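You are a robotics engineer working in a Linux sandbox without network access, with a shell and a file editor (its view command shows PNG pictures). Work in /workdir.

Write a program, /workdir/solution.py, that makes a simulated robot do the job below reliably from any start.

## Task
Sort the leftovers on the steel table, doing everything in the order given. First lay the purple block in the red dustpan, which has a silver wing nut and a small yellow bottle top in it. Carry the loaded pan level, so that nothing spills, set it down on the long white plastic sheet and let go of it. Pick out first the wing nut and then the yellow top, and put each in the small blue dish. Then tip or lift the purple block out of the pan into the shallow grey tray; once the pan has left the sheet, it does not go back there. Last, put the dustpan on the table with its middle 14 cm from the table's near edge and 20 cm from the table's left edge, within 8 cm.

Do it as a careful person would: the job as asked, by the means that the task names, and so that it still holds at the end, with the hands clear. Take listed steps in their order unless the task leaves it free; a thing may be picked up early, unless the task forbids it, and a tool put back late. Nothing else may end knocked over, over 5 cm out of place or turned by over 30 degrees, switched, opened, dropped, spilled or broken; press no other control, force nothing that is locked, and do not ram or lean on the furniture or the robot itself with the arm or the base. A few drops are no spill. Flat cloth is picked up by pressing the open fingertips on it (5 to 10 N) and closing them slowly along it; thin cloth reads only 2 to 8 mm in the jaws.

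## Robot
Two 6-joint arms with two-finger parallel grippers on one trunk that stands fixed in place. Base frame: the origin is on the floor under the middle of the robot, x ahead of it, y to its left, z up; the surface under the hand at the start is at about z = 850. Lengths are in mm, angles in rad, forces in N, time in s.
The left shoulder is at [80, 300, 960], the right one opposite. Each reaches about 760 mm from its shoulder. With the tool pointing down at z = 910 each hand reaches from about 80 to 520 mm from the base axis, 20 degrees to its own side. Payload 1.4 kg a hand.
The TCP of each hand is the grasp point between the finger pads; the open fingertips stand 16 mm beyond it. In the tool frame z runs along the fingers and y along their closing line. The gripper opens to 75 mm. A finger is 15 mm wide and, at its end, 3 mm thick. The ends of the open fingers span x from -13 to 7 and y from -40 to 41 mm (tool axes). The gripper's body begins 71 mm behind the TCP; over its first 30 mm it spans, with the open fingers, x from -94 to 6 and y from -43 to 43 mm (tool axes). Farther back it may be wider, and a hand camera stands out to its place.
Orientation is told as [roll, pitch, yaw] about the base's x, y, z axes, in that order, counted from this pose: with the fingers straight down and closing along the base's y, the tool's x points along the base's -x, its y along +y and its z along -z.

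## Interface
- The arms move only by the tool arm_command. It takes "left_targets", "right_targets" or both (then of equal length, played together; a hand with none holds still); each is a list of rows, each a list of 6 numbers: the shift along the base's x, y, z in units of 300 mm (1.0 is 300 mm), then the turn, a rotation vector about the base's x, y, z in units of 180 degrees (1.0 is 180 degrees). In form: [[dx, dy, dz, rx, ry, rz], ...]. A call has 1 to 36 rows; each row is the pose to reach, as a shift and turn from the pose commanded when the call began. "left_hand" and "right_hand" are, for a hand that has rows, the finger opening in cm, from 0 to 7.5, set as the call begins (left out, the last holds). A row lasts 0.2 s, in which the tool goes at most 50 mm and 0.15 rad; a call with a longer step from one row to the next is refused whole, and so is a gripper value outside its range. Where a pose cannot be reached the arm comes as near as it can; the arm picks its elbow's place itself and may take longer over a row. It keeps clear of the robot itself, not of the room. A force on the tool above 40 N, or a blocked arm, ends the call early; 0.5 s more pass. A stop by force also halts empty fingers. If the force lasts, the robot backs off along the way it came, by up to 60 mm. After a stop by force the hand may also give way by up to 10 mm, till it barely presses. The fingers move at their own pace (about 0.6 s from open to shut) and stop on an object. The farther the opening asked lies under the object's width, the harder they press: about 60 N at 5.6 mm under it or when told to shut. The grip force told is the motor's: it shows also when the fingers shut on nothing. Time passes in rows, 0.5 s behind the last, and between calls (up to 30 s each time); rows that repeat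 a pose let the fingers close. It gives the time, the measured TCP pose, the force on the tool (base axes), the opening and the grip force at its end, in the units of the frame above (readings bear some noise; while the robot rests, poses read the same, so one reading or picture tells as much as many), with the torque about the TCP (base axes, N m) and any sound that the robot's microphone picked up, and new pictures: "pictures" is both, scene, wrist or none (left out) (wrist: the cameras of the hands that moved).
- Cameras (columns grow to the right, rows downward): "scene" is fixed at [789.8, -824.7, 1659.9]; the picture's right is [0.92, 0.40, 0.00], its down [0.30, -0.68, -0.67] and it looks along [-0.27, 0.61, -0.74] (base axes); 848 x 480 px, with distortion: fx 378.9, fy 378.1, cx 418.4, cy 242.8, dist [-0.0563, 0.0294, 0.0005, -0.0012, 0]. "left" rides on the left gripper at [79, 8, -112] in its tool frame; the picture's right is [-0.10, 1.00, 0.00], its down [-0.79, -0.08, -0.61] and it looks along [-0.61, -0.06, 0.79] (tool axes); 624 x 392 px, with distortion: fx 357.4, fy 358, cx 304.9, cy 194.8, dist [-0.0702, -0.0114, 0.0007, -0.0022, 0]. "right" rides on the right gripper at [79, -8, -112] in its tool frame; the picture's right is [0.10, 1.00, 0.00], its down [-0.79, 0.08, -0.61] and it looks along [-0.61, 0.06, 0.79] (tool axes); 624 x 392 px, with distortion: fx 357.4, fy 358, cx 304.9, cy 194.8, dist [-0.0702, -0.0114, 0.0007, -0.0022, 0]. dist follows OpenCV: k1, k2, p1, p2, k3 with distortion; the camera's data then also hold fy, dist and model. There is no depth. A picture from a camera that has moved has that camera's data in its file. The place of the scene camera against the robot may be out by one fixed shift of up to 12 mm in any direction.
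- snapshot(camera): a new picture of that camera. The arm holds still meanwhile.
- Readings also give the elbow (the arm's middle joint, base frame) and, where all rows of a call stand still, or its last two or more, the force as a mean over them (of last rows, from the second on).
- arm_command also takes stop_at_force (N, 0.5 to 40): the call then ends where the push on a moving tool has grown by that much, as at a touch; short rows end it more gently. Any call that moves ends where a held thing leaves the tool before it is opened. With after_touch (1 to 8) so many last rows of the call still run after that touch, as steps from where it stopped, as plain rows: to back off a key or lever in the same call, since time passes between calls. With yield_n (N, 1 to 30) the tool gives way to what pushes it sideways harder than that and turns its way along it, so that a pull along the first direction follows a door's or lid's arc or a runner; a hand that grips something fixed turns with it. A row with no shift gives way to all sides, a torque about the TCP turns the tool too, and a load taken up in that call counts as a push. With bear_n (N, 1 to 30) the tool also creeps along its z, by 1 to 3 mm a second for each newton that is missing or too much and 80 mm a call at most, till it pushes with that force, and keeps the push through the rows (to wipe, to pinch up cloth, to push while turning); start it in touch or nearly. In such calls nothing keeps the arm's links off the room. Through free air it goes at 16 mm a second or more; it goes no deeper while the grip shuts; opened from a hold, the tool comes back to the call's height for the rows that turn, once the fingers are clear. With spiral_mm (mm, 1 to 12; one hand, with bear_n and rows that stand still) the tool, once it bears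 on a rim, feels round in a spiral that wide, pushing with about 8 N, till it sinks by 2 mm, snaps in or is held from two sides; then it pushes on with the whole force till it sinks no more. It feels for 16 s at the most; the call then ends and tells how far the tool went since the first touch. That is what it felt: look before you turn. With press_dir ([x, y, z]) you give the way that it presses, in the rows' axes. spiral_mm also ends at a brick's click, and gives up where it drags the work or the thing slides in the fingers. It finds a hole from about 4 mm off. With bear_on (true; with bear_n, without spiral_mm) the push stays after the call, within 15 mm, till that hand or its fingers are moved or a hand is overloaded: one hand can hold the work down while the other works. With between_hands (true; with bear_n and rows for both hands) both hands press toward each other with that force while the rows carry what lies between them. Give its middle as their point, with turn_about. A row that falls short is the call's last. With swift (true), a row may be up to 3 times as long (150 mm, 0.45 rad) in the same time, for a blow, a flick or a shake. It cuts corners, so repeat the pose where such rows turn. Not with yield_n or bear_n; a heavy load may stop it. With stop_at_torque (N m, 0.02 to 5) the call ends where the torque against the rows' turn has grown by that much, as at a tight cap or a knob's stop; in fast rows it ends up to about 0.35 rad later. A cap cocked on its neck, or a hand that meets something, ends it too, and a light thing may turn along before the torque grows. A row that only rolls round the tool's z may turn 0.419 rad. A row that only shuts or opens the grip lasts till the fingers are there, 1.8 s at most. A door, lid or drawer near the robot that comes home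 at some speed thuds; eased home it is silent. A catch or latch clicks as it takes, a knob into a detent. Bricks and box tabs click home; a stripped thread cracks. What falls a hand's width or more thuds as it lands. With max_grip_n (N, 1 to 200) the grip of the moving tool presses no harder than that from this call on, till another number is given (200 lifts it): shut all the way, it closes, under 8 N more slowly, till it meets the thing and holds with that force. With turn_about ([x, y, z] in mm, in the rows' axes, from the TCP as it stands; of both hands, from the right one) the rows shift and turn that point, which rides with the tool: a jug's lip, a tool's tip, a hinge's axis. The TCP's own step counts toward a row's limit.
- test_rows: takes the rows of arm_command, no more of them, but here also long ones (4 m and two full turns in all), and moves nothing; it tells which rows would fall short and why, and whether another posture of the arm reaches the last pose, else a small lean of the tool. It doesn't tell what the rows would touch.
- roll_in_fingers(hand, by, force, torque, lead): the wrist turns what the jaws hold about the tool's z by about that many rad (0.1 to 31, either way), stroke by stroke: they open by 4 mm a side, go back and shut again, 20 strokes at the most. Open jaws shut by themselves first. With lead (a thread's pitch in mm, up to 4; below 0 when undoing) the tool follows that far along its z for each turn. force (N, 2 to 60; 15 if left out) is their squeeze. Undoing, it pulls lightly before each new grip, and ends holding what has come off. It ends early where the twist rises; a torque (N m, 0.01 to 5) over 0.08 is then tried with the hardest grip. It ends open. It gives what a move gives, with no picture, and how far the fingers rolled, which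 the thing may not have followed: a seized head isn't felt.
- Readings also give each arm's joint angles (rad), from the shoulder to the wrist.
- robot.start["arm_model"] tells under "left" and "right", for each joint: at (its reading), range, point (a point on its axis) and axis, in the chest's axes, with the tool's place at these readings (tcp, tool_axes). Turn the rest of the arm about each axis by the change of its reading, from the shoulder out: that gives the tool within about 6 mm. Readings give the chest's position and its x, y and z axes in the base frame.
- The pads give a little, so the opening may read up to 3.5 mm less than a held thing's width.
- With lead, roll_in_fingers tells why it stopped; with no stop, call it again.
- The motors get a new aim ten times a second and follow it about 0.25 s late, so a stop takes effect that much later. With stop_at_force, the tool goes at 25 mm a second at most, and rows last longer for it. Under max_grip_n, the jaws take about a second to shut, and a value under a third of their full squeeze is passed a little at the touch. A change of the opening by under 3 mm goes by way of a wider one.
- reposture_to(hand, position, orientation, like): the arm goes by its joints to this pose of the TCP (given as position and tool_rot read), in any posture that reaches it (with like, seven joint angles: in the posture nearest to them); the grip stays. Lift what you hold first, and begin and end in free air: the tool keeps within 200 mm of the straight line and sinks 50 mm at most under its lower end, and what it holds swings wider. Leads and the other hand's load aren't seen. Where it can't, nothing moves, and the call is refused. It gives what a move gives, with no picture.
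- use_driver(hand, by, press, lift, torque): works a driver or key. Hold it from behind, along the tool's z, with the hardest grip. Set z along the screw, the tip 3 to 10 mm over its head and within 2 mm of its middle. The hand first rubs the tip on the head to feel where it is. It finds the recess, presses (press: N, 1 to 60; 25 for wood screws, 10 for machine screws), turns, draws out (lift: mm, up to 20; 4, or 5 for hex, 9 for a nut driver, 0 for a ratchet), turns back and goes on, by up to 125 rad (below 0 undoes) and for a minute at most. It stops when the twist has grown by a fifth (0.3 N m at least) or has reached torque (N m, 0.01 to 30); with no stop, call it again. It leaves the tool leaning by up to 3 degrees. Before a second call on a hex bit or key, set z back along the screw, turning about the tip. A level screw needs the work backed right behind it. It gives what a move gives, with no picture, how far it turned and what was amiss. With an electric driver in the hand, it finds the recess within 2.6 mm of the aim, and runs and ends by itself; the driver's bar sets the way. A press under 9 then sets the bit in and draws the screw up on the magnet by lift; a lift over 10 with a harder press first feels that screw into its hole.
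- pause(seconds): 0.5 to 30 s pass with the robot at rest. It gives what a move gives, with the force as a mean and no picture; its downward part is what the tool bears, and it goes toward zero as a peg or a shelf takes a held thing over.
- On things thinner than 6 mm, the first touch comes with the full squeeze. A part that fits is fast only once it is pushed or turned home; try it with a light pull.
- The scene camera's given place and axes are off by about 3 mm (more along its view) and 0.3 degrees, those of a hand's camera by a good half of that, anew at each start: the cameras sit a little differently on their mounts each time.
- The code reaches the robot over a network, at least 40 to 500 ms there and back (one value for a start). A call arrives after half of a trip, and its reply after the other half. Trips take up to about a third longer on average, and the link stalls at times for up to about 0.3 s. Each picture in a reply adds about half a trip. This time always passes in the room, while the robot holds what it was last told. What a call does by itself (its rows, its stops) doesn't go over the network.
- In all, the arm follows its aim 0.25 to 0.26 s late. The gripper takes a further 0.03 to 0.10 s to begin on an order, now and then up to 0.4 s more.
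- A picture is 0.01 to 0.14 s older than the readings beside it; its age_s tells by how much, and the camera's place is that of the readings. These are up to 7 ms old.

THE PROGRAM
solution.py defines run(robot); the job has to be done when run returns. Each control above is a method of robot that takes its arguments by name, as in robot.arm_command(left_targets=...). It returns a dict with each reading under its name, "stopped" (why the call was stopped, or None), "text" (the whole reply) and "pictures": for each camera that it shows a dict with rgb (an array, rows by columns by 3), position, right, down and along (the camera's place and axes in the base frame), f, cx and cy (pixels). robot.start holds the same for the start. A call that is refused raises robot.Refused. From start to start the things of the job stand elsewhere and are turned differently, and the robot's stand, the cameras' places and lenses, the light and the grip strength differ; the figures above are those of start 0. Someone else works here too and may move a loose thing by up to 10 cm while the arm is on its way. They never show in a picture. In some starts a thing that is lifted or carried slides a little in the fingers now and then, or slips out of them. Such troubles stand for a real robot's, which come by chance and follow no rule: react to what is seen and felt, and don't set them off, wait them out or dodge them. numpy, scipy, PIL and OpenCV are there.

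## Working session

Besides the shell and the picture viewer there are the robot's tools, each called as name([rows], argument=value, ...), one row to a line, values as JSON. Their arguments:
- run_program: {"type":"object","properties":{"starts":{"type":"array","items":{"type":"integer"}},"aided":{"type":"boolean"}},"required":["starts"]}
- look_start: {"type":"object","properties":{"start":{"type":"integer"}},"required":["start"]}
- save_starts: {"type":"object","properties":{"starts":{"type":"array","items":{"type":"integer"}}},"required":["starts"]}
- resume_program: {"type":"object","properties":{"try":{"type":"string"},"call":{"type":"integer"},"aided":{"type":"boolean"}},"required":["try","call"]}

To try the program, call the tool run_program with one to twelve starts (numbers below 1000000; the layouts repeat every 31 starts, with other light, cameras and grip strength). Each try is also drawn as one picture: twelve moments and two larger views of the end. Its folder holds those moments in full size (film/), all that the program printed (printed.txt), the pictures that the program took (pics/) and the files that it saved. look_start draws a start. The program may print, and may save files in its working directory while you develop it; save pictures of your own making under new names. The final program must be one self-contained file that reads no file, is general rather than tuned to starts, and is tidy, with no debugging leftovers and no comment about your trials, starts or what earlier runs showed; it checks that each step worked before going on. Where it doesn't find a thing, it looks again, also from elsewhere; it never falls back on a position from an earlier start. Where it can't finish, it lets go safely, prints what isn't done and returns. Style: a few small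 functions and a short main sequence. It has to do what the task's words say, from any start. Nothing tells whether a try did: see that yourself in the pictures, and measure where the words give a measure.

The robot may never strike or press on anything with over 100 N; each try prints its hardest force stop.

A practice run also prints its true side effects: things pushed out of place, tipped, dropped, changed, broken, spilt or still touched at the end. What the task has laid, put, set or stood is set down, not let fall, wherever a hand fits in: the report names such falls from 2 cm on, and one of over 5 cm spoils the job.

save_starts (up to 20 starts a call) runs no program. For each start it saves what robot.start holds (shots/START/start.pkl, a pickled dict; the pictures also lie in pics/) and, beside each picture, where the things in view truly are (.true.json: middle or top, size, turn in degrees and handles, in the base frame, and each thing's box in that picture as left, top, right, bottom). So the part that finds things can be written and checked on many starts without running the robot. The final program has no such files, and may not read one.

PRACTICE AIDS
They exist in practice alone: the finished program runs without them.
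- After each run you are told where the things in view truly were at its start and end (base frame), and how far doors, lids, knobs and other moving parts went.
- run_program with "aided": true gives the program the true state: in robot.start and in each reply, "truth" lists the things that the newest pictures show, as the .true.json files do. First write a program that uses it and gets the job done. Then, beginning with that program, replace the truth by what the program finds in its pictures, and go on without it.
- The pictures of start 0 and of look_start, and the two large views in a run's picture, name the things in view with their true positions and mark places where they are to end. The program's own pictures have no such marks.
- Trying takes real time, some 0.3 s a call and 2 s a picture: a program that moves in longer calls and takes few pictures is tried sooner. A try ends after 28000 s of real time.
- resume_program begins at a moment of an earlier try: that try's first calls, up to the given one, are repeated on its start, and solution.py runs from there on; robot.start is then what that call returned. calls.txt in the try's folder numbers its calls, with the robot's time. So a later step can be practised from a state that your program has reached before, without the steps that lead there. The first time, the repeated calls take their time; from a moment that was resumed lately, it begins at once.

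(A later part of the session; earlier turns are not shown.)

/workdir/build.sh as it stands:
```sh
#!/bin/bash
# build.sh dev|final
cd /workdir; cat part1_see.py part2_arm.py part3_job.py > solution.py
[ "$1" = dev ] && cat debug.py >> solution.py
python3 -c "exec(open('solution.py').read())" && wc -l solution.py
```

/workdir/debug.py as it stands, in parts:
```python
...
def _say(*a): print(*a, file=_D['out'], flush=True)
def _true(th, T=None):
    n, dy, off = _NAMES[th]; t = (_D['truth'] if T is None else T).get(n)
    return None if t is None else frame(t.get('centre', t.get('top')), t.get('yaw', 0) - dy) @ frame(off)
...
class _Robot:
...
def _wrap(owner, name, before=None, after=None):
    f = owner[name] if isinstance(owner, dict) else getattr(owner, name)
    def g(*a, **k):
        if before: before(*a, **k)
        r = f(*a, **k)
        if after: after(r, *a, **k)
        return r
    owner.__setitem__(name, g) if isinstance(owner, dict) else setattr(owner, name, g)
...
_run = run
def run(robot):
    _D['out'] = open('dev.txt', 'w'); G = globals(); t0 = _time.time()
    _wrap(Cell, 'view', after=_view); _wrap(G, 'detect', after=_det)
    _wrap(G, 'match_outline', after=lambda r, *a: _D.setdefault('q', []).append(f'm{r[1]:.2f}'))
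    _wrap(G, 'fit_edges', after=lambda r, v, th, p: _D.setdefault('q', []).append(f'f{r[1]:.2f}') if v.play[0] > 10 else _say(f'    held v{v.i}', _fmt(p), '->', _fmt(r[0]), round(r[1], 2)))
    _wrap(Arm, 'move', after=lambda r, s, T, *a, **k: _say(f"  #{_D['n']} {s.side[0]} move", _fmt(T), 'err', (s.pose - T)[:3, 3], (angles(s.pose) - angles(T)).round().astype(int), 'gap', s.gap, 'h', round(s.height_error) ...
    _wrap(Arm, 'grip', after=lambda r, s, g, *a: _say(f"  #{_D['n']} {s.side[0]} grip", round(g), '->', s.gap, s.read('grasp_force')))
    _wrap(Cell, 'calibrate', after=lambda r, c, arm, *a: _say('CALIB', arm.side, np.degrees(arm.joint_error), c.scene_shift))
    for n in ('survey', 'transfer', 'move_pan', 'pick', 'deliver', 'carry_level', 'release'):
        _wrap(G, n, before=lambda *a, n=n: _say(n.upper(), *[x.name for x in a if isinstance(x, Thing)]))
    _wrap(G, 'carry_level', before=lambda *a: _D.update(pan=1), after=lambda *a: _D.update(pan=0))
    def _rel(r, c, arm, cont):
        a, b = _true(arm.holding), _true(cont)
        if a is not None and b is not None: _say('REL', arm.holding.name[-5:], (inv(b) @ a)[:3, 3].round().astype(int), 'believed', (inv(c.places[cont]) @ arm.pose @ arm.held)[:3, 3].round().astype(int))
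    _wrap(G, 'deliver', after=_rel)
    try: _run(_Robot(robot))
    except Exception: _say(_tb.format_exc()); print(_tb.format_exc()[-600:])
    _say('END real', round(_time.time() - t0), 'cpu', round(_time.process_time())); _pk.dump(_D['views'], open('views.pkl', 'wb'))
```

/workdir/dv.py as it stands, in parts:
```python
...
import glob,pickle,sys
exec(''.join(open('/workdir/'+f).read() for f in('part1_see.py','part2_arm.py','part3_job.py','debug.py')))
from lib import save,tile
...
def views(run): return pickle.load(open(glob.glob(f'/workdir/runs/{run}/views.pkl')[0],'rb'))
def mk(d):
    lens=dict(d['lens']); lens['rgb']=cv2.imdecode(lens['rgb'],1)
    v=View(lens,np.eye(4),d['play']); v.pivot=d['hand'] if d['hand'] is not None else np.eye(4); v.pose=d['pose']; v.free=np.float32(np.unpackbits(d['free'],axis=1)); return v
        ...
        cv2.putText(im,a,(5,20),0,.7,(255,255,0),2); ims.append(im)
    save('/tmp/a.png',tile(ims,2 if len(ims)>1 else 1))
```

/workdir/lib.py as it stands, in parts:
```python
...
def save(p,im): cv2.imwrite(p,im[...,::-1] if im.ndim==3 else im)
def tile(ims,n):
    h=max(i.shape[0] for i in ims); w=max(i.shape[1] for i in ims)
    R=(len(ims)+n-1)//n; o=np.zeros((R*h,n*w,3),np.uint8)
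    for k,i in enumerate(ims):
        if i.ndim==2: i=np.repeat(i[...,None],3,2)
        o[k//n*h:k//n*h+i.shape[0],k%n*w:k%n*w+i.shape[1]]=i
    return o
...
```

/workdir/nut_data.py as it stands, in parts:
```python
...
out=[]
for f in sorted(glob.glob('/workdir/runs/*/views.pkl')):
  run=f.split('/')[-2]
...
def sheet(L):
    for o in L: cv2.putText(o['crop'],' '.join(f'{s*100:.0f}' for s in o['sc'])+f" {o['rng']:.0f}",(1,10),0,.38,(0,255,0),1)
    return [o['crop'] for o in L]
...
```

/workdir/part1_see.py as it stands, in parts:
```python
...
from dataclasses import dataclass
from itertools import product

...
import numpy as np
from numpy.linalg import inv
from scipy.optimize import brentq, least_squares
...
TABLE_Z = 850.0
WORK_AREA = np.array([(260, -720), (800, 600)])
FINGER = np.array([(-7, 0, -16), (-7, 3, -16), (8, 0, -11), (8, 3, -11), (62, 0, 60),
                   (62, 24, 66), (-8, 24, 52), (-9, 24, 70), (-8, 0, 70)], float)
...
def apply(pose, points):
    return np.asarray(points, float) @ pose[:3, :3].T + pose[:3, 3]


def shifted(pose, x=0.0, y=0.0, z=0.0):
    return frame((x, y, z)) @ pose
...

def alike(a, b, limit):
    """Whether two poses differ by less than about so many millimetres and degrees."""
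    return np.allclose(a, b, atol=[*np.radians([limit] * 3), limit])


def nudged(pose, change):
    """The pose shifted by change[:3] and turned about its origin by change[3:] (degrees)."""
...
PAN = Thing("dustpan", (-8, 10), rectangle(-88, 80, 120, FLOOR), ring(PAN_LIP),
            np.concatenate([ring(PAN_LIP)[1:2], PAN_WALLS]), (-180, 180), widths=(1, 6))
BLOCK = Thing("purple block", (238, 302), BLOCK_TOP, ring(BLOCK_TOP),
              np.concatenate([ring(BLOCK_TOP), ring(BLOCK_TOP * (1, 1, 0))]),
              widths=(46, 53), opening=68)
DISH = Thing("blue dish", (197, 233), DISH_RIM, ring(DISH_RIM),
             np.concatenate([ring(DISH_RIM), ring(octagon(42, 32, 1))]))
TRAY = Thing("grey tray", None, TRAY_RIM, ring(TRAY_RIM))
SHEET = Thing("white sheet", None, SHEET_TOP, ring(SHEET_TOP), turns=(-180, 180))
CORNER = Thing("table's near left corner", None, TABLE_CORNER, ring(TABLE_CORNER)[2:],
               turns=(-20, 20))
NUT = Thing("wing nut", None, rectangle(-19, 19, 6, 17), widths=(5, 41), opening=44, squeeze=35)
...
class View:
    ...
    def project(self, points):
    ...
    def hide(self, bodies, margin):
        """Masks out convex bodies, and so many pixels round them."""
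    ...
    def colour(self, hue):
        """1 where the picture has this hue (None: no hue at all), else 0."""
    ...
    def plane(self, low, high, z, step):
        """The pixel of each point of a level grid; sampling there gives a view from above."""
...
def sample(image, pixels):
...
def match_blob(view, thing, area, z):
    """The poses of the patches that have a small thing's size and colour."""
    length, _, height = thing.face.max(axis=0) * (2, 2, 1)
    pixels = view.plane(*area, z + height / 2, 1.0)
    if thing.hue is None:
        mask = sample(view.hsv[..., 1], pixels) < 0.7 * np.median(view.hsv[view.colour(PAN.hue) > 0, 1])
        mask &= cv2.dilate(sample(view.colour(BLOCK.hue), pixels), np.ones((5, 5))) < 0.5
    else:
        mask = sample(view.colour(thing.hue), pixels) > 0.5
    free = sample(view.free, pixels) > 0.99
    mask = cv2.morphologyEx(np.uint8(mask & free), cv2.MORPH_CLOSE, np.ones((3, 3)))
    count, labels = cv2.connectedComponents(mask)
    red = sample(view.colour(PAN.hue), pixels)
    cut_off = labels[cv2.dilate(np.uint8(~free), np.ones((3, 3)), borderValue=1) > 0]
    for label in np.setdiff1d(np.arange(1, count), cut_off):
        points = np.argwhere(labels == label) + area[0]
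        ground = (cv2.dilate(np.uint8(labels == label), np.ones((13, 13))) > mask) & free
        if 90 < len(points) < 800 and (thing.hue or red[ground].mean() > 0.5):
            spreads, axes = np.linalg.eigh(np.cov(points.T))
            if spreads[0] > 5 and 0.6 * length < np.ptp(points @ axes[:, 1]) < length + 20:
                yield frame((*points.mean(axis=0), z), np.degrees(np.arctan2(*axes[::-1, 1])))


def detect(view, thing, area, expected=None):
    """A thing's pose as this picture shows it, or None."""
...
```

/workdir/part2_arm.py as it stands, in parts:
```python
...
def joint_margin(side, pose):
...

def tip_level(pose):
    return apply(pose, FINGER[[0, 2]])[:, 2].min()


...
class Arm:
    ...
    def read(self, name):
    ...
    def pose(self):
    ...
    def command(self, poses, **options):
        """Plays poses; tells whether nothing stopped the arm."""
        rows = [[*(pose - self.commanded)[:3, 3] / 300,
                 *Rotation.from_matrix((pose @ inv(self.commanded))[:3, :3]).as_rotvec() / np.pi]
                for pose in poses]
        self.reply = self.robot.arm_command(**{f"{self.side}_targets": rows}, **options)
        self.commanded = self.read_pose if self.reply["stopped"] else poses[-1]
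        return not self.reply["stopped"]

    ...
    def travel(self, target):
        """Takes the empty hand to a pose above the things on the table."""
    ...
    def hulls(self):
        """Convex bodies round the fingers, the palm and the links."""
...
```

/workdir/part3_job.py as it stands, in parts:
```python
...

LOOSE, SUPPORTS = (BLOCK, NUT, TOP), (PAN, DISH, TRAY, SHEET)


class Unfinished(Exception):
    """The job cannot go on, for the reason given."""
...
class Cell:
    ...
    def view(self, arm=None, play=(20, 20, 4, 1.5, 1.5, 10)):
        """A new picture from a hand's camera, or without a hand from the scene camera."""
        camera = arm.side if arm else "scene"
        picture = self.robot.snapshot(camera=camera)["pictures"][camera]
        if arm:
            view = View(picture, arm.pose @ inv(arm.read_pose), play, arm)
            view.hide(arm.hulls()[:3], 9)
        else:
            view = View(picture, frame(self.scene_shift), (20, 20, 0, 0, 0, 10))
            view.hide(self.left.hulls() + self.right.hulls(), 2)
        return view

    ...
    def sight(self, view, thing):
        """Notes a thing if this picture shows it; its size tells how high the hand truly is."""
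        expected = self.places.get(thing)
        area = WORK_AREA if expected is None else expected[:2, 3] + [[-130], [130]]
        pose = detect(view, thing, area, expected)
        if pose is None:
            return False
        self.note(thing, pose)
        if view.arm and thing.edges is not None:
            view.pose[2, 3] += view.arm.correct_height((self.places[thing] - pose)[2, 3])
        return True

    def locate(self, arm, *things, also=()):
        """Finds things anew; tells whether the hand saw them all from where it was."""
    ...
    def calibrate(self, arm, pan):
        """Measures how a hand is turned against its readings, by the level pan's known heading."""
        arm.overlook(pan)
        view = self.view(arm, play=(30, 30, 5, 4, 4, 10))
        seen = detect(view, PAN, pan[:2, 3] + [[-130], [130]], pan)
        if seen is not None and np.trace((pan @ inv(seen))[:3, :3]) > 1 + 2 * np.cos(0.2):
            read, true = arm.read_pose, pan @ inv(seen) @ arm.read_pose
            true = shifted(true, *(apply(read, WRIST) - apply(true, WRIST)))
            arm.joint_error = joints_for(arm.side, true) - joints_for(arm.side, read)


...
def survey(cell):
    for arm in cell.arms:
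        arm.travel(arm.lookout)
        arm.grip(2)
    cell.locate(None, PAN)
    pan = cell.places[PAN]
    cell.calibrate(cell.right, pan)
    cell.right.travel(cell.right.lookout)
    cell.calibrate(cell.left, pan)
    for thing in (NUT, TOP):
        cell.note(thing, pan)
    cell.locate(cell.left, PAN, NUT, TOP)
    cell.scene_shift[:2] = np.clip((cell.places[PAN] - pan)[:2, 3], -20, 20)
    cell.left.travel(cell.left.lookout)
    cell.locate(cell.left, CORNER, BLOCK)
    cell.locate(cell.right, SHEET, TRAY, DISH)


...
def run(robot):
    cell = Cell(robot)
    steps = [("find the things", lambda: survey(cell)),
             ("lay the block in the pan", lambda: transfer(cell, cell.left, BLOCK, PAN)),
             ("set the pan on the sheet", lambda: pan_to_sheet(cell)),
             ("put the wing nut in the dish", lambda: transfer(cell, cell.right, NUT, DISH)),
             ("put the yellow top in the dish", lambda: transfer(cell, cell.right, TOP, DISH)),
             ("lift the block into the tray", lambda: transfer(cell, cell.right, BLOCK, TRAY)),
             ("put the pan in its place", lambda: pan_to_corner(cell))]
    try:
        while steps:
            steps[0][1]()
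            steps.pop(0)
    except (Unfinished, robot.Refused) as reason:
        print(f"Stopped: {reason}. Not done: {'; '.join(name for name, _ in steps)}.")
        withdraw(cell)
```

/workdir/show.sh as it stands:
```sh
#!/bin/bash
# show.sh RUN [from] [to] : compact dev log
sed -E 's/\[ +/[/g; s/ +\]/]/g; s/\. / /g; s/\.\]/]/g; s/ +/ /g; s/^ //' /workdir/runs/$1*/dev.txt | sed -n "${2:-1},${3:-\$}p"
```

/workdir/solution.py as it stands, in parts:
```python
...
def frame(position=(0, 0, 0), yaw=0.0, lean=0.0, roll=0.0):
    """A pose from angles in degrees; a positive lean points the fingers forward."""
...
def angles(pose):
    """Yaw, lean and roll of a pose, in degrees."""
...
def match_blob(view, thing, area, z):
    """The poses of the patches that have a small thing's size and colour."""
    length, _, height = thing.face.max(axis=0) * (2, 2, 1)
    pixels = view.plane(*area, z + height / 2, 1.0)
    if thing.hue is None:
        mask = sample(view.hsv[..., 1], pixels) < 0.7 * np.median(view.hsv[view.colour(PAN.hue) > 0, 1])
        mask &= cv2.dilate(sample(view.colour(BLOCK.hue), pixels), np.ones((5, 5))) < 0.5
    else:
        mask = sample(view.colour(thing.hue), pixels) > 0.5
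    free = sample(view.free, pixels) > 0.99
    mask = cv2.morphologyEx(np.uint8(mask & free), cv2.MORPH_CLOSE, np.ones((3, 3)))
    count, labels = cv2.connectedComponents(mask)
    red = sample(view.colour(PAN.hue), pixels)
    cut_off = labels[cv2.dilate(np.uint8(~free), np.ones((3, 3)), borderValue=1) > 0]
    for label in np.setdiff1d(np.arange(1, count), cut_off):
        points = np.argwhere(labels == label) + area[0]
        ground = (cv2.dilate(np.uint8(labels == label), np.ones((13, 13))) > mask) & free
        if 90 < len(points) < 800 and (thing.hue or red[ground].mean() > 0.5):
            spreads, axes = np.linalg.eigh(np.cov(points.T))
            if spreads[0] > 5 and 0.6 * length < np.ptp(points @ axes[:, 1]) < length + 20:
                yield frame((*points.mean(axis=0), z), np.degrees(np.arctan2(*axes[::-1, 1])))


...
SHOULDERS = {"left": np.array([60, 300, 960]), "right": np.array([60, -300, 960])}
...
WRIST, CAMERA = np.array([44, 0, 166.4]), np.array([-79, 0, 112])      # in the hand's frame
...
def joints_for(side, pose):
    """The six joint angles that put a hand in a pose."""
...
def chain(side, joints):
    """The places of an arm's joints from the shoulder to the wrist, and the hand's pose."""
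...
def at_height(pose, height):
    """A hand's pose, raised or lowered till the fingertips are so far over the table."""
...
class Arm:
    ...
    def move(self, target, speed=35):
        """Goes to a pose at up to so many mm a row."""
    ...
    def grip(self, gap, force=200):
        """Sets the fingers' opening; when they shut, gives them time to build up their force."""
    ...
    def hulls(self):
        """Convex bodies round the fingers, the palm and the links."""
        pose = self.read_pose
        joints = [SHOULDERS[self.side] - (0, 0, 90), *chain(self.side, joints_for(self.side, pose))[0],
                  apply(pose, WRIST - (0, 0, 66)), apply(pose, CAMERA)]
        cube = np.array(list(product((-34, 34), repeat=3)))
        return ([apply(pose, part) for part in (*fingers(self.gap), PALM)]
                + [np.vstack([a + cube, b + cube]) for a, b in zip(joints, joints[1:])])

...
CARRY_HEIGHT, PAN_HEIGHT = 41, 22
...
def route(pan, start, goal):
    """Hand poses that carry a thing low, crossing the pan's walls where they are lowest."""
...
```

```bash
cd /workdir && cat > blob_data.py <<'EOF'
"""nut blob candidates (true/false) over logged wrist views with features"""
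from dv import *; from dv import _true
out=[]
for f in sorted(glob.glob('/workdir/runs/*/views.pkl')):
  run=f.split('/')[-2]
  if run<sys.argv[1] or run[:3]=='015': continue
  for i,d in enumerate(views(run)):
    T=_true(NUT,d['truth']); P=_true(PAN,d['truth'])
    if i<3 or T is None or d['cam']=='scene' or P[2,3]>858 or not (any(n in('wing nut','dustpan','yellow top') for n,_,_ in d['det'])): continue
    v=mk(d); v.pose=d.get('poses',[v.pose])[-1]; area=P[:2,3]+[[-130],[130]]; z=P[2,3]+4
    for p in match_blob(v,NUT,area,z):
        u=v.project(apply(p,(0,0,9))); rng=np.linalg.norm(p[:3,3]-v.pose[:3,3])
        e=np.linalg.norm(u-v.project(d['truth']['wing nut']['centre']))*rng/358; w=int(30*358/rng)+1
        crop=cv2.resize(cv2.getRectSubPix(v.lens['rgb'],(2*w,2*w),tuple(map(float,np.clip(u,0,900)))),(100,100),interpolation=cv2.INTER_CUBIC)
        px=v.plane(p[:2,3]-20,p[:2,3]+20,z+8,1.0); s=sample(v.hsv[...,1],px)/np.median(v.hsv[v.colour(PAN.hue)>0,1]); L=sample(v.white,px)
        m=(s<.7)&(cv2.dilate(sample(v.colour(BLOCK.hue),px),np.ones((5,5)))<.5)
        F=[np.median(s[m]),np.percentile(s[m],10),L[m].std()]
        out.append(dict(F=F,good=e<25,crop=crop,tilt=d['truth']['wing nut'].get('tilt',0),run=run,i=i))
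def sheet(L):
    for o in L: cv2.putText(o['crop'],' '.join(f'{s*100:.0f}' for s in o['F']),(1,10),0,.38,(0,255,0),1)
    return [o['crop'] for o in L]
G=[o for o in out if o['good']]; B=[o for o in out if not o['good']]; key=lambda o:o['F'][0]
save('/tmp/a.png',tile(sheet(sorted(G,key=key)[::-1][:24])+sheet(sorted(B,key=key)[:24]),12))
for n,L in(('up',[o for o in G if o['tilt']<20]),('lying',[o for o in G if o['tilt']>=20]),('false',B)): print(n,len(L),np.percentile([o['F'] for o in L],[0,10,50,90,100],axis=0).T*100)
EOF
time python3 blob_data.py 012
```

```text
up 78 [[15.9 20.8 42.9 58.3 66.5]
 [ 4.2  5.5  9.9 29.1 61.8]
 [ 1.9 22.2 36.7 45.  49. ]]
lying 15 [[12.5 12.8 17.2 25.2 28.8]
 [ 4.1  4.5  5.2 12.  13.8]
 [25.3 27.8 30.9 37.8 40.4]]
false 36 [[23.2 60.2 66.2 68.8 69.1]
 [ 0.   0.  51.6 66.1 68.2]
 [ 0.9  1.6 16.7 36.7 41.9]]
real	0m22.828s
user	0m23.048s
sys	0m0.465s
```

View /tmp/a.png

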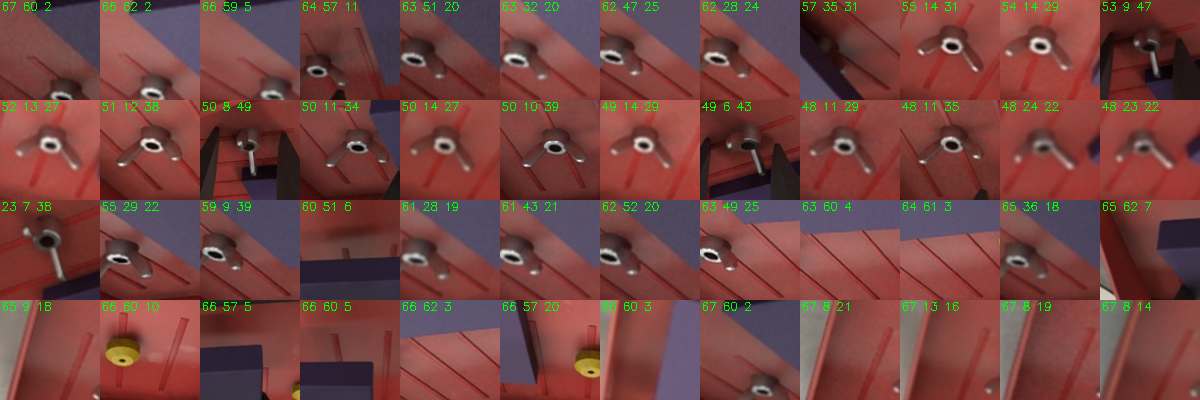

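```bash
cd /workdir && for r in 017_start11 017_start19; do ./show.sh $r | sed -n '/DELIVER grey/,/MOVE_PAN/p' | cut -c1-110 | head -32; echo; done; for r in 016_start 017_start19 017_start26; do for d in runs/$r*; do ./show.sh $(basename $d) | grep -E -B3 -A1 'STOPPED' | cut -c1-100; done; done | head -70
```

```text
DELIVER grey tray
TRUE purple ac [563 -179 884 205 2] 877.0
#168 r move [568 -177 908][25 31 0] err [-3.4 -1.1 -8.8] [0 -1 0] gap 49.0 h 1
TRUE purple ac [566 -177 894 205 1] 887.0
#169 r move [568 -177 908][25 31 0] err [-0.3 0.4 0.4] [0 0 0] gap 49.0 h 1
TRUE purple ac [442 -208 895 205 0] 889.0
#170 r move [443 -208 908][25 31 0] err [0.6 0.2 1] [0 0 0] gap 49.0 h 1
TRUE purple ac [442 -342 897 183 0] 891.0
#171 r move [442 -344 908][2 31 0] err [1.7 0.4 2.5] [0 0 0] gap 49.0 h 1
TRUE purple ac [581 -430 897 182 0] 891.0
#172 r move [582 -434 908][2 31 0] err [-0.1 0.5 4.2] [0 0 0] gap 49.0 h 1
see v53 r ey tray None err None m0.24
see v54 s ey tray [630 -437 850][0 0 0] err [10 -7 0 0.1] m0.71
TRUE purple ac [605 -436 889 180 0] 883.0
#175 r move [607 -437 899][0 31 0] err [0.1 -0.2 4.8] [0 0 0] gap 49.0 h 1
TRUE purple ac [608 -436 860 180 0] 854.0
#176 r move [607 -437 865][0 31 0] err [2.5 -0.2 9.5] [0 1 0] gap 49.0 h 1
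REL block [12 6 4] believed [-17 0 4]
RELEASE
#177 r grip 59 -> 58.9 0.2
#178 r move [610 -436 937][1 31 -1] err [0 0.1 1.5] [0 0 0] gap 58.9 h -1
#179 r move [564 -437 937][1 32 -1] err [-0.8 -0.1 -4.5] [0 -1 0] gap 58.9 h -1
see v55 r ey tray [629 -435 850][2 0 0] err [9 -4 0 2.2] m0.39
see v56 r e block [613 -440 854][0 0 0] err [4.8 -3.8 0.5 -0.3] f1.00
#182 r move [300 -300 1050][0 10 0] err [0.4 0.3 -0.9] [0 0 0] gap 58.9 h -2
MOVE_PAN

DELIVER grey tray
TRUE purple ac [554 -104 863 179 0] 857.0
STOPPED stopped in row 5 (right hand): the held thing left the tool; the commanded pose is now the measured on
#158 r move [556 -105 908][-3 31 0] err [-0.1 0.9 -4.2] [0 -1 0] gap 0.0 h 4
RELEASE
#159 r grip 10 -> 10.1 0.0
#160 r move [556 -104 937][-3 30 0] err [-0.7 -0.6 -3.4] [0 0 0] gap 10.1 h 4
#161 r move [510 -103 937][-3 30 0] err [-0 -1.5 -3.1] [0 0 0] gap 10.1 h 4
see v46 r ey tray None err None m0.38
see v47 s ey tray [624 -389 850][0 0 0] err [4 -9 0 0.1] m0.85
see v48 r e block [559 -105 859][-2 0 0] err [5.3 -1.2 1.6 -0.9] f1.00
PICK purple block grey tray
#165 r grip 68 -> 67.9 0.0
see v49 r e block [559 -106 858][-2 0 -1] err [4.9 -1.8 0.8 -1] f1.00
#167 r move [553 -106 899][-2 30 0] err [-1.2 -0 1.9] [0 0 0] gap 67.9 h 4
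#168 r move [553 -106 868][-2 30 0] err [0.6 0.1 7.8] [0 1 0] gap 67.9 h 4
see v50 r e block [557 -105 857][-2 -1 -1] err [3.1 -1.2 0 -1.4] f0.95
#170 r grip 0 -> 49.0 53.8
DELIVER grey tray
TRUE purple ac [551 -105 886 179 2] 879.0
#171 r move [554 -106 908][-2 31 0] err [-2.2 -1.6 -7] [0 -1 0] gap 49.0 h 4
TRUE purple ac [552 -105 891 178 1] 884.0
#172 r move [554 -106 908][-2 31 0] err [-2 -0.8 -2.7] [0 -1 -1] gap 49.0 h 4
TRUE purple ac [462 -156 895 179 1] 889.0
#173 r move [464 -158 908][-2 31 0] err [-0.5 -0.3 0.3] [0 0 0] gap 49.0 h 4
TRUE purple ac [459 -293 897 181 0] 891.0
#174 r move [460 -294 908][0 31 0] err [-0.9 -0.4 0.7] [0 0 0] gap 49.0 h 4
TRUE purple ac [571 -390 899 181 0] 893.0
#175 r move [570 -389 908][0 31 0] err [-0.5 -0.1 3] [0 0 0] gap 49.0 h 4
see v51 r ey tray None err None m0.23
see v52 s ey tray [644 -402 850][-4 0 0] err [24 -22 0 -4.1] m0.64
TRUE purple ac [591 -400 900 176 0] 893.0

TRUE purple ac [510 328 892 108 1] 885.0
#27 l move [509 338 908][-69 30 1] err [-1.7 -0.2 -5.2] [0 0 -1] gap 50.0 h -2
TRUE purple ac [500 326 856 125 0] 850.0
STOPPED stopped in row 13 (left hand): the held thing left the tool; the commanded pose is now the m
#28 l move [509 202 908][0 30 1] err [-3.5 68.3 -4.5] [-34 -1 -1] gap 0.0 h -2
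--
#157 r grip 0 -> 49.0 53.7
DELIVER grey tray
TRUE purple ac [554 -104 863 179 0] 857.0
STOPPED stopped in row 5 (right hand): the held thing left the tool; the commanded pose is now the m
#158 r move [556 -105 908][-3 31 0] err [-0.1 0.9 -4.2] [0 -1 0] gap 0.0 h 4
#59 l move [567 186 904][1 35 -1] err [-1.8 -0.8 -1.5] [0 -1 -1] gap 2.2 h 4
held v19 [600 65 871][0 -1 -1] -> [598 65 865][1 -5 -1] 0.62
#61 l move [567 187 908][1 39 -1] err [1 -3.3 5.4] [1 0 -1] gap 2.2 h 4
STOPPED stopped in row 3 (left hand): the held thing left the tool; the commanded pose is now the me
#62 l move [567 187 908][1 39 -1] err [0.8 -2.3 3.4] [0 0 -1] gap 0.0 h 4
--
TRUE purple ac [529 -103 895 358 0] 889.0
#146 r move [526 -108 908][-1 31 0] err [1.9 0.4 0.5] [-1 0 0] gap 49.0 h 6
TRUE purple ac [491 -133 865 358 3] 857.0
STOPPED stopped in row 9 (right hand): the held thing left the tool; the commanded pose is now the m
#147 r move [452 -164 908][-1 31 0] err [1.6 1.4 2] [0 0 0] gap 0.0 h 6
```

```bash
cd /workdir && python3 - <<'EOF'
import re
def sub(f, a, b):
    s=open(f).read(); assert s.count(a)==1,(f,a,s.count(a)); open(f,'w').write(s.replace(a,b))
open('ed.py','w').write('''def sub(f, a, b):
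    f={1:'part1_see.py',2:'part2_arm.py',3:'part3_job.py'}.get(f,f); f='/workdir/'+f
    s=open(f).read(); assert s.count(a)==1,(f,a,s.count(a)); open(f,'w').write(s.replace(a,b))
''')
from ed import sub
sub(1,'from itertools import product','from itertools import accumulate, product')
sub(2,'''def tip_level(pose):''','''def within_a_row(start, end):
    """As much of the way from one pose to another as one row of a command may go."""
    shift, turn = (end - start)[:3, 3], rotation_vector(start, end)
    return nudged(start, np.r_[shift, turn] / max(1, norm(shift) / 49, norm(turn) / 8.5))


def tip_level(pose):''')
sub(1,'''def alike(a, b, limit):''','''def rotation_vector(a, b):
    """The turn from one pose to another, in degrees."""
    return Rotation.from_matrix((b @ inv(a))[:3, :3]).as_rotvec(degrees=True)


def alike(a, b, limit):''')
sub(2,'''        rows = [[*(pose - self.commanded)[:3, 3] / 300,
                 *Rotation.from_matrix((pose @ inv(self.commanded))[:3, :3]).as_rotvec() / np.pi]
                for pose in poses]
''','''        start, *poses = accumulate(poses, within_a_row, initial=self.commanded)
        rows = [[*(pose - start)[:3, 3] / 300, *rotation_vector(start, pose) / 180]
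                for pose in poses]
''')
for f in ('part1_see.py','part2_arm.py','part3_job.py'):
    s=open(f).read().replace('np.linalg.norm','norm').replace('np.linalg.eigh','eigh'); open(f,'w').write(s)
sub(1,'from numpy.linalg import inv','from numpy.linalg import eigh, inv, norm')
sub(3,'np.trace((pan @ inv(seen))[:3, :3]) > 1 + 2 * np.cos(0.2)','norm(rotation_vector(seen, pan)) < 12')
sub(3,'''        area = WORK_AREA if expected is None else expected[:2, 3] + [[-130], [130]]
        pose = detect(view, thing, area, expected)
''','''        area = WORK_AREA if expected is None else expected[:2, 3] + NEARBY
        if thing is CORNER:
            area = self.places[PAN][:2, 3] + NEARER_AND_LEFT
        pose = detect(view, thing, area, expected) if view.arm or thing is not CORNER else None
''')
sub(3,'pan[:2, 3] + [[-130], [130]]','pan[:2, 3] + NEARBY')
sub(1,'''WORK_AREA = np.array([(260, -720), (800, 600)])
''','')
sub(3,'''(PAN, DISH, TRAY, SHEET)
''','''(PAN, DISH, TRAY, SHEET)
WORK_AREA = np.array([(260, -720), (800, 600)])        # areas to search, from corner to corner
NEARBY, NEARER_AND_LEFT = [(-130, -130), (130, 130)], [(-350, 150), (-130, 550)]
''')
sub(3,'''    cell.locate(cell.left, CORNER, BLOCK)
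''','''    cell.locate(cell.left, BLOCK)
    cell.left.travel(shifted(cell.left.lookout, y=(cell.places[BLOCK] - cell.left.lookout)[1, 3]))
    cell.locate(cell.left, CORNER)
''')
sub(3,'''            view.hide(arm.hulls()[:3], 9)
''','''            view.hide(arm.hulls()[:3], 9)
            if arm.holding is BLOCK:
                view.hide([apply(arm.read_pose @ arm.held, BLOCK.edges[:, 0])], 9)
''')
EOF
grep -n "view.hide\|correction" part*.py; sed -n 1,60p mock.py
```

```text
part1_see.py:147:    def __init__(self, picture, correction, play, arm=None):
part1_see.py:152:        self.pose = correction @ self.pose
part3_job.py:60:            view.hide(arm.hulls()[:3], 9)
part3_job.py:62:                view.hide([apply(arm.read_pose @ arm.held, BLOCK.edges[:, 0])], 9)
part3_job.py:65:            view.hide(self.left.hulls() + self.right.hulls(), 2)
"""offline smoke test of solution.py: ideal arms, perception stubbed by truth. usage: mock.py [n] [trouble prob]"""
import sys,pickle,os,types,numpy as np
os.makedirs('/tmp/mock',exist_ok=True); os.chdir('/tmp/mock')
L=pickle.load(open('/workdir/layouts.pkl','rb')); ST=pickle.load(open('/workdir/shots/0/start.pkl','rb'))
def one(s,trouble):
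    S=types.ModuleType('sol'); sys.modules['sol']=S; exec(compile(open('/workdir/solution.py').read(),'/workdir/solution.py','exec'),S.__dict__)
    rng=np.random.default_rng(s); P=L[s%31]; inv=np.linalg.inv
    T={th:S.level(P[th.name]) for th in (S.PAN,S.DISH,S.TRAY,S.BLOCK)}; pan=T[S.PAN]; pan0=pan.copy()
    T.update({S.SHEET:P[S.SHEET.name] if P[S.SHEET.name] is not None else S.shifted(pan,-10,-250),S.NUT:pan@S.frame((0,-60,4),90),S.TOP:pan@S.frame((0,60,4)),S.CORNER:S.shifted(pan,-210,320)})
    def inside(a,b): return (np.abs((inv(T[b])@T[a])[:2,3])<np.abs(b.face[:,:2]).max(0)).all()
    def detect(view,th,area,expected=None,*a):
        if rng.random()<trouble: return None
        return S.shifted(T[th],*rng.normal(0,.7,3))
    S.detect=detect; S.fit_edges=lambda v,th,g:(g,1.)
    class R:
        class Refused(Exception): pass
        def __init__(r):
            r.start=r.s={k:v for k,v in ST.items() if k!='pictures'}; r.n=0; r.hold={}; r.log=[]
            r.cmd={h:S.Arm(r,h).read_pose for h in('left','right')}
        def snapshot(r,camera): r.n+=1; p=dict(ST['pictures'][camera]); p['rgb']=p['rgb'][::6,::6]; return dict(r.s,pictures={camera:p})
        def arm_command(r,**k):
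            r.n+=1; r.s=dict(r.s,stopped=None); h='left' if 'left_targets' in k else 'right'; rows=np.array(k[h+'_targets']); assert 0<len(rows)<=36
            d=np.diff(np.vstack([np.zeros(6),rows]),axis=0)
            if np.linalg.norm(d[:,:3],axis=1).max()>50/300 or np.linalg.norm(d[:,3:],axis=1).max()>.16/np.pi: raise r.Refused('row too long')
            r.cmd[h]=p=S.nudged(r.cmd[h],np.r_[rows[-1,:3]*300,rows[-1,3:]*180])
            q=S.joints_for(h,p); q0=S.joints_for(h,S.Arm(types.SimpleNamespace(start=r.s),h).read_pose); p=S.chain(h,q-np.clip(q-q0,-S.FRICTION_PLAY,S.FRICTION_PLAY))[1]
            if S.tip_level(p)<854: p=S.at_height(p,4)
            y,l,ro=S.angles(p); r.s[h+'_position']=p[:3,3].copy(); r.s[h+'_tool_rot']=np.radians([ro,-l,y])
            def drop():
                for th,rel in r.hold.pop(h,{}).items(): T[th]=S.level(p@rel); T[th][2,3]=853
            for th,rel in r.hold.get(h,{}).items(): T[th]=p@rel
            if h+'_hand' in k:
                g=k[h+'_hand']*10; assert 0<=g<=75; drop()
                if g==0:
                    for th,w,pt,tol in((S.NUT,12,0,12),(S.TOP,18,0,12),(S.BLOCK,49,0,35),(S.PAN,2.7,S.PAN_GRIP,20)):
                        if np.linalg.norm((S.apply(T[th],np.zeros(3)+pt)-p[:3,3])[:2])<tol:
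                            g=w; r.hold[h]={o:inv(p)@T[o] for o in [th]+[o for o in S.LOOSE if th is S.PAN and inside(o,th)]}; break
                r.s[h+'_finger_gap']=g
            elif h in r.hold and rng.random()<trouble/5: r.log.append('slip'); drop(); r.s[h+'_finger_gap']=0; r.s['stopped']='left'; r.cmd[h]=p
            elif not r.hold and rng.random()<trouble/10:
                th=rng.choice([S.BLOCK,S.NUT,S.TOP,S.PAN,S.DISH,S.TRAY]); d=rng.uniform(-30,30,2); r.log.append('move '+th.name)
                for o in [th]+[o for o in S.LOOSE if th in S.SUPPORTS and inside(o,th)]: T[o]=S.shifted(T[o],*d)
            return r.s
    r=R(); S.run(r)
    ok=inside(S.NUT,S.DISH) and inside(S.TOP,S.DISH) and inside(S.BLOCK,S.TRAY) and S.distance(T[S.PAN],S.shifted(pan0,-70,120))<40
    print(s,'ok' if ok else 'FAIL',r.n,*([] if ok else r.log),end='; ',flush=True)
for s in range(int(sys.argv[1])): one(s,float(sys.argv[2]))
```

```bash
cd /workdir && python3 - <<'EOF'
from ed import sub
sub(3,'apply(arm.read_pose @ arm.held, BLOCK','apply(arm.pose @ arm.held, BLOCK')
sub(2,'''        pose = self.read_pose
        joints = [SHOULDERS[self.side] - (0, 0, 90), *chain(self.side, joints_for(self.side, pose))[0],
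                  apply(pose, WRIST - (0, 0, 66)), apply(pose, CAMERA)]
''','''        places, pose = chain(self.side, joints_for(self.side, self.pose))
        joints = [SHOULDERS[self.side] - (0, 0, 90), *places,
                  *apply(pose, [WRIST - (0, 0, 66), CAMERA])]
''')
sub(1,'< 0.7 * np.median(view.hsv','< 0.5 * np.median(view.hsv')
sub('debug.py','''    try: _run(_Robot(robot))''','''    if 'DROP' in G:
        def _drop(cell, arm):
            if DROP and arm.holding is DROP[0][0] and tip_level(arm.pose) > 880:
                _, x, y = DROP.pop(0); p = at_height(frame(apply(cell.places[PAN], (x, y, 0)), *angles(arm.pose)), CARRY_HEIGHT)
                for q in route(cell.places[PAN], arm.pose, p)[1:]: arm.move(q)
                _say('DROP', x, y); arm.grip(arm.gap + 12); arm.grip(0)
        _wrap(G, 'check_hold', before=_drop)
    try: _run(_Robot(robot))''')
EOF
./build.sh dev && python3 mock.py 4 0.2 && echo "DROP = [(NUT,-112,-60),(NUT,-155,-30),(NUT,-100,-165),(NUT,-60,-60),(TOP,-155,-30),(TOP,-100,-160)]" >> solution.py
```

```text
1065 solution.py
0 ok 163; 1 ok 157; 2 ok 173; 3 ok 200; 
```

run_program(starts=[17,13], aided=true)

```text
start 17: the program ran to its end; ended at 84 s after 44 calls; force stops 0; side effects: none; picture: runs/018_start17/film.png
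truly, at the start (base frame, mm): purple acrylic block middle [498.0, 402.0, 856.0], turned 126.0 degrees; dustpan middle [548.0, 200.0, 882.0], turned 180.0 degrees; white acrylic offcut middle [500.0, -35.0, 851.0], turned 90.0 degrees; wing nut middle [510.0, 140.0, 863.0], turned 90.0 degrees; dish for end caps top [361.0, -233.0, 854.0], turned -83.0 degrees; yellow bottle top middle [510.0, 260.0, 859.0], turned 90.0 degrees; tray for cut strokes top [446.0, -458.0, 853.0], turned 78.0 degrees; bare back strip of the steel table top [445.0, -450.0, 850.0], turned 90.0 degrees; silicone end cap middle [377.0, -254.0, 857.0], turned -5.0 degrees; silicone end cap middle [351.0, -257.0, 857.0], turned 61.0 degrees; silicone end cap middle [374.0, -230.0, 857.0], turned -66.0 degrees; silicone end cap middle [348.0, -234.0, 857.0], turned -40.0 degrees; silicone end cap middle [371.0, -207.0, 857.0], turned 22.0 degrees; silicone end cap middle [345.0, -210.0, 857.0], turned -68.0 degrees; length of soft neon flex middle [636.0, -361.0, 855.0]; solder reel middle [648.0, -656.0, 866.0], turned -80.0 degrees
truly, at the end (base frame, mm): purple acrylic block middle [498.0, 402.0, 856.0], turned 126.0 degrees; dustpan middle [548.0, 200.0, 882.0], turned 180.0 degrees; white acrylic offcut middle [500.0, -35.0, 851.0], turned 90.0 degrees; wing nut middle [510.0, 140.0, 863.0], turned 90.0 degrees; dish for end caps top [361.0, -233.0, 854.0], turned -83.0 degrees; yellow bottle top middle [510.0, 260.0, 859.0], turned 90.0 degrees; tray for cut strokes top [446.0, -458.0, 853.0], turned 78.0 degrees; bare back strip of the steel table top [445.0, -450.0, 850.0], turned 90.0 degrees; silicone end cap middle [351.0, -257.0, 857.0], turned 61.0 degrees; silicone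 end cap middle [348.0, -234.0, 857.0], turned -40.0 degrees; silicone end cap middle [377.0, -254.0, 857.0], turned -5.0 degrees; silicone end cap middle [345.0, -210.0, 857.0], turned -68.0 degrees; silicone end cap middle [374.0, -230.0, 857.0], turned -66.0 degrees; silicone end cap middle [371.0, -207.0, 857.0], turned 22.0 degrees; length of soft neon flex middle [636.0, -361.0, 855.0]
Stopped: the table's near left corner can't be found. Not done: find the things; lay the block in the pan; set the pan on the sheet; put the wing nut in the dish; put the yellow top in the dish; lift the block into the tray; put the pan in its place.

start 13: the program ran to its end; ended at 235 s after 131 calls; force stops 0; side effects: none; picture: runs/018_start13/film.png
truly, at the start (base frame, mm): purple acrylic block middle [504.0, 324.0, 856.0], turned -15.0 degrees; dustpan middle [598.0, 150.0, 882.0], turned 180.0 degrees; white acrylic offcut middle [550.0, -85.0, 851.0], turned 90.0 degrees; wing nut middle [560.0, 90.0, 863.0], turned 90.0 degrees; dish for end caps top [407.0, -398.0, 854.0], turned -108.0 degrees; yellow bottle top middle [560.0, 210.0, 859.0], turned 90.0 degrees; tray for cut strokes top [570.0, -380.0, 853.0], turned -180.0 degrees; bare back strip of the steel table top [495.0, -500.0, 850.0], turned 90.0 degrees; silicone end cap middle [402.0, -370.0, 857.0], turned -92.0 degrees; silicone end cap middle [427.0, -378.0, 857.0], turned -3.0 degrees; silicone end cap middle [395.0, -393.0, 857.0], turned -65.0 degrees; silicone end cap middle [420.0, -401.0, 857.0], turned -91.0 degrees; silicone end cap middle [388.0, -416.0, 857.0], turned 36.0 degrees; silicone end cap middle [412.0, -424.0, 857.0], turned -30.0 degrees;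 length of soft neon flex middle [686.0, -411.0, 855.0]
truly, at the end (base frame, mm): purple acrylic block middle [516.0, -106.0, 863.0], turned 15.0 degrees; dustpan middle [587.0, -107.0, 885.0], turned 180.0 degrees; white acrylic offcut middle [550.0, -85.0, 851.0], turned 90.0 degrees; wing nut middle [401.0, -156.0, 859.0], turned 89.0 degrees; dish for end caps top [407.0, -398.0, 854.0], turned -108.0 degrees; yellow bottle top middle [548.0, -47.0, 862.0], turned 90.0 degrees; tray for cut strokes top [570.0, -380.0, 853.0], turned -180.0 degrees; bare back strip of the steel table top [495.0, -500.0, 850.0], turned 90.0 degrees; silicone end cap middle [402.0, -370.0, 857.0], turned -92.0 degrees; silicone end cap middle [395.0, -393.0, 857.0], turned -65.0 degrees; silicone end cap middle [388.0, -416.0, 857.0], turned 36.0 degrees; silicone end cap middle [427.0, -378.0, 857.0], turned -3.0 degrees; silicone end cap middle [420.0, -401.0, 857.0], turned -91.0 degrees; silicone end cap middle [412.0, -424.0, 857.0], turned -30.0 degrees; length of soft neon flex middle [686.0, -411.0, 855.0]
Stopped: the wing nut can't be found. Not done: put the wing nut in the dish; put the yellow top in the dish; lift the block into the tray; put the pan in its place.
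```

```bash
cd /workdir && ./show.sh 018_start17 | sed -n 18,40p | cut -c1-100; ./show.sh 018_start13 | grep -E 'corner'; ./show.sh 018_start13 | sed -n '/DROP/,$p' | grep -E 'nut|DROP|PICK|grip' | cut -c1-100; python3 dv.py 018_start17 5 7 018_start13 5
```

```text
see v3 l low top [511 263 854][178 0 0] err [1.3 2.7 0 88]
#14 l move [300 300 1050][0 10 0] err [-1.1 0.2 -2.8] [0 0 0] gap 2.3 h -7
see v4 l e block [502 413 844][-54 0 0] err [3.6 11.3 -6.4 -0.2] m1.11 f1.00 f0.39
#16 l move [300 413 1050][0 10 0] err [-0.3 1.5 -1.6] [0 0 0] gap 2.3 h -1
see v5 l corner None err None m0.54
#19 l move [300 300 1050][0 10 0] err [0.6 0.7 1.1] [0 0 0] gap 2.3 h -1
see v7 l corner None err None m0.37
see v8 r corner None err None m0.00
#23 l move [300 170 1050][0 10 0] err [1.3 -0.1 -0.6] [0 0 0] gap 2.3 h -1
see v10 l corner None err None m0.11
#25 r move [300 -430 1050][0 10 0] err [-0.7 -0.5 -1.2] [0 0 0] gap 3.0 h 0
see v11 r corner None err None m0.00
#28 l move [300 430 1050][0 10 0] err [0.7 0.5 -0.8] [0 0 0] gap 2.3 h -1
see v13 l corner None err None m0.55
#30 r move [300 -170 1050][0 10 0] err [-0.5 -0.4 -2.3] [0 0 0] gap 3.0 h 0
see v14 r corner None err None m0.00
#33 l move [450 170 1000][0 10 0] err [1 1.1 -0.9] [0 0 0] gap 2.3 h -1
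see v16 l corner None err None m0.03
#35 r move [450 -430 1000][0 10 0] err [-0.4 -0.2 -0.7] [0 0 0] gap 3.0 h 0
see v17 r corner None err None m0.00
#38 l move [450 430 1000][0 10 0] err [0.3 -1.4 -0.1] [0 0 0] gap 2.3 h -1
see v19 l corner None err None m0.17
#40 r move [450 -170 1000][0 10 0] err [-0.6 -1.1 1.3] [0 0 0] gap 3.0 h 0
see v6 l corner [351 468 850][1 0 0] err [0.9 -1.7 0 0.7] m0.97
DROP -112 -60
TRUE wing nut [401 -156 859 89 90] 853.0
#97 r grip 24 -> 23.6 0.1
#98 r grip 0 -> 0.0 41.8
#99 r grip 10 -> 10.0 0.1
see v32 r ing nut None err None
see v33 s ing nut None err None
see v34 l ing nut None err None
see v35 r ing nut None err None
see v36 s ing nut None err None
see v37 l ing nut None err None
see v38 r ing nut None err None
see v39 s ing nut None err None
see v40 l ing nut None err None
see v41 r ing nut None err None
see v42 s ing nut None err None
see v43 l ing nut None err None
see v44 r ing nut None err None
see v45 s ing nut None err None
see v46 l ing nut None err None
see v47 r ing nut None err None
see v48 s ing nut None err None
```

View /tmp/a.png

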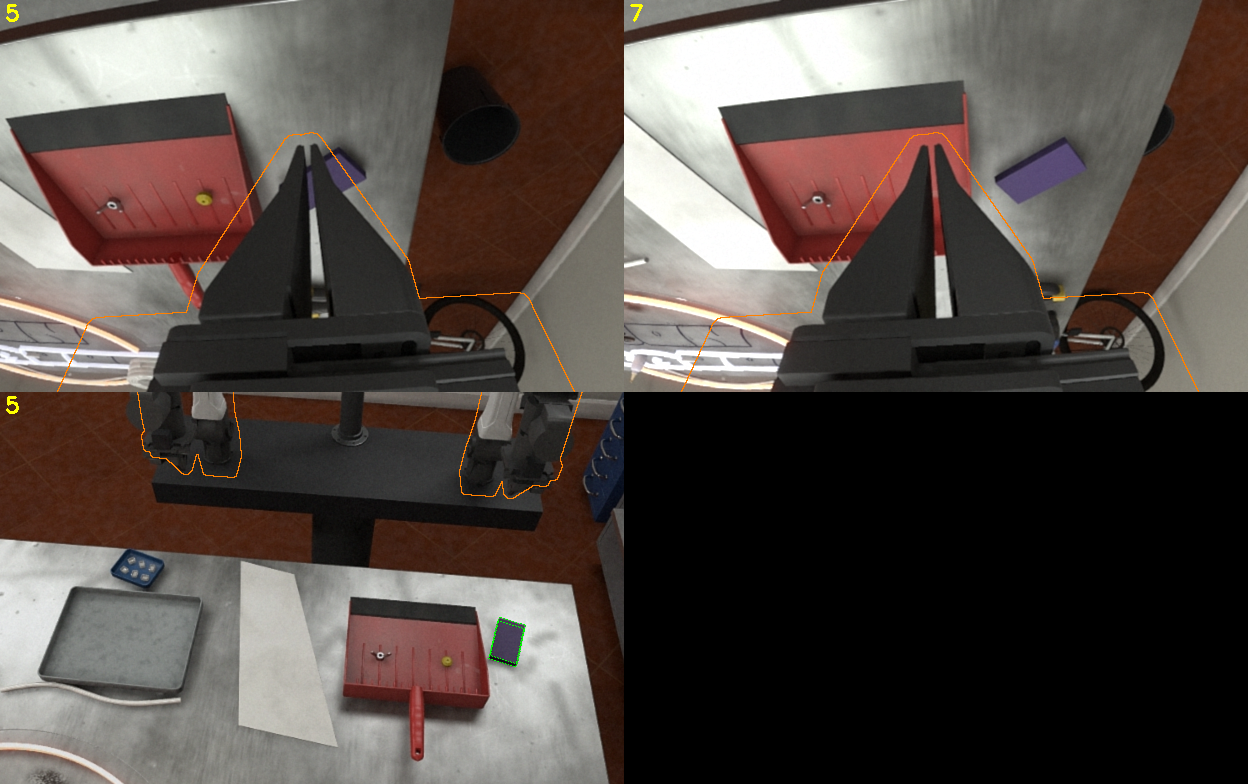

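```bash
cd /workdir && python3 dv.py 018_start13 32 33 35 41; python3 - <<'EOF'
from dv import *
for x in (220,240,260):
  for z in (1030,1050,1070):
    print(x,z,[round(joint_margin('left',frame((x,y,z),lean=l)),2) for y in (300,400,430) for l in (5,10)])
EOF
```

```text
220 1030 [np.float64(-0.01), np.float64(0.04), np.float64(0.0), np.float64(0.06), np.float64(0.01), np.float64(0.06)]
220 1050 [np.float64(-0.09), np.float64(-0.03), np.float64(-0.07), np.float64(-0.02), np.float64(-0.07), np.float64(-0.02)]
220 1070 [np.float64(-0.16), np.float64(-0.11), np.float64(-0.15), np.float64(-0.1), np.float64(-0.15), np.float64(-0.1)]
240 1030 [np.float64(0.01), np.float64(0.07), np.float64(0.02), np.float64(0.08), np.float64(0.02), np.float64(0.08)]
240 1050 [np.float64(-0.07), np.float64(-0.01), np.float64(-0.06), np.float64(-0.0), np.float64(-0.06), np.float64(-0.0)]
240 1070 [np.float64(-0.15), np.float64(-0.08), np.float64(-0.14), np.float64(-0.08), np.float64(-0.14), np.float64(-0.08)]
260 1030 [np.float64(0.03), np.float64(0.09), np.float64(0.03), np.float64(0.09), np.float64(0.03), np.float64(0.09)]
260 1050 [np.float64(-0.05), np.float64(0.01), np.float64(-0.05), np.float64(0.01), np.float64(-0.05), np.float64(0.01)]
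260 1070 [np.float64(-0.13), np.float64(-0.06), np.float64(-0.13), np.float64(-0.07), np.float64(-0.14), np.float64(-0.07)]
```

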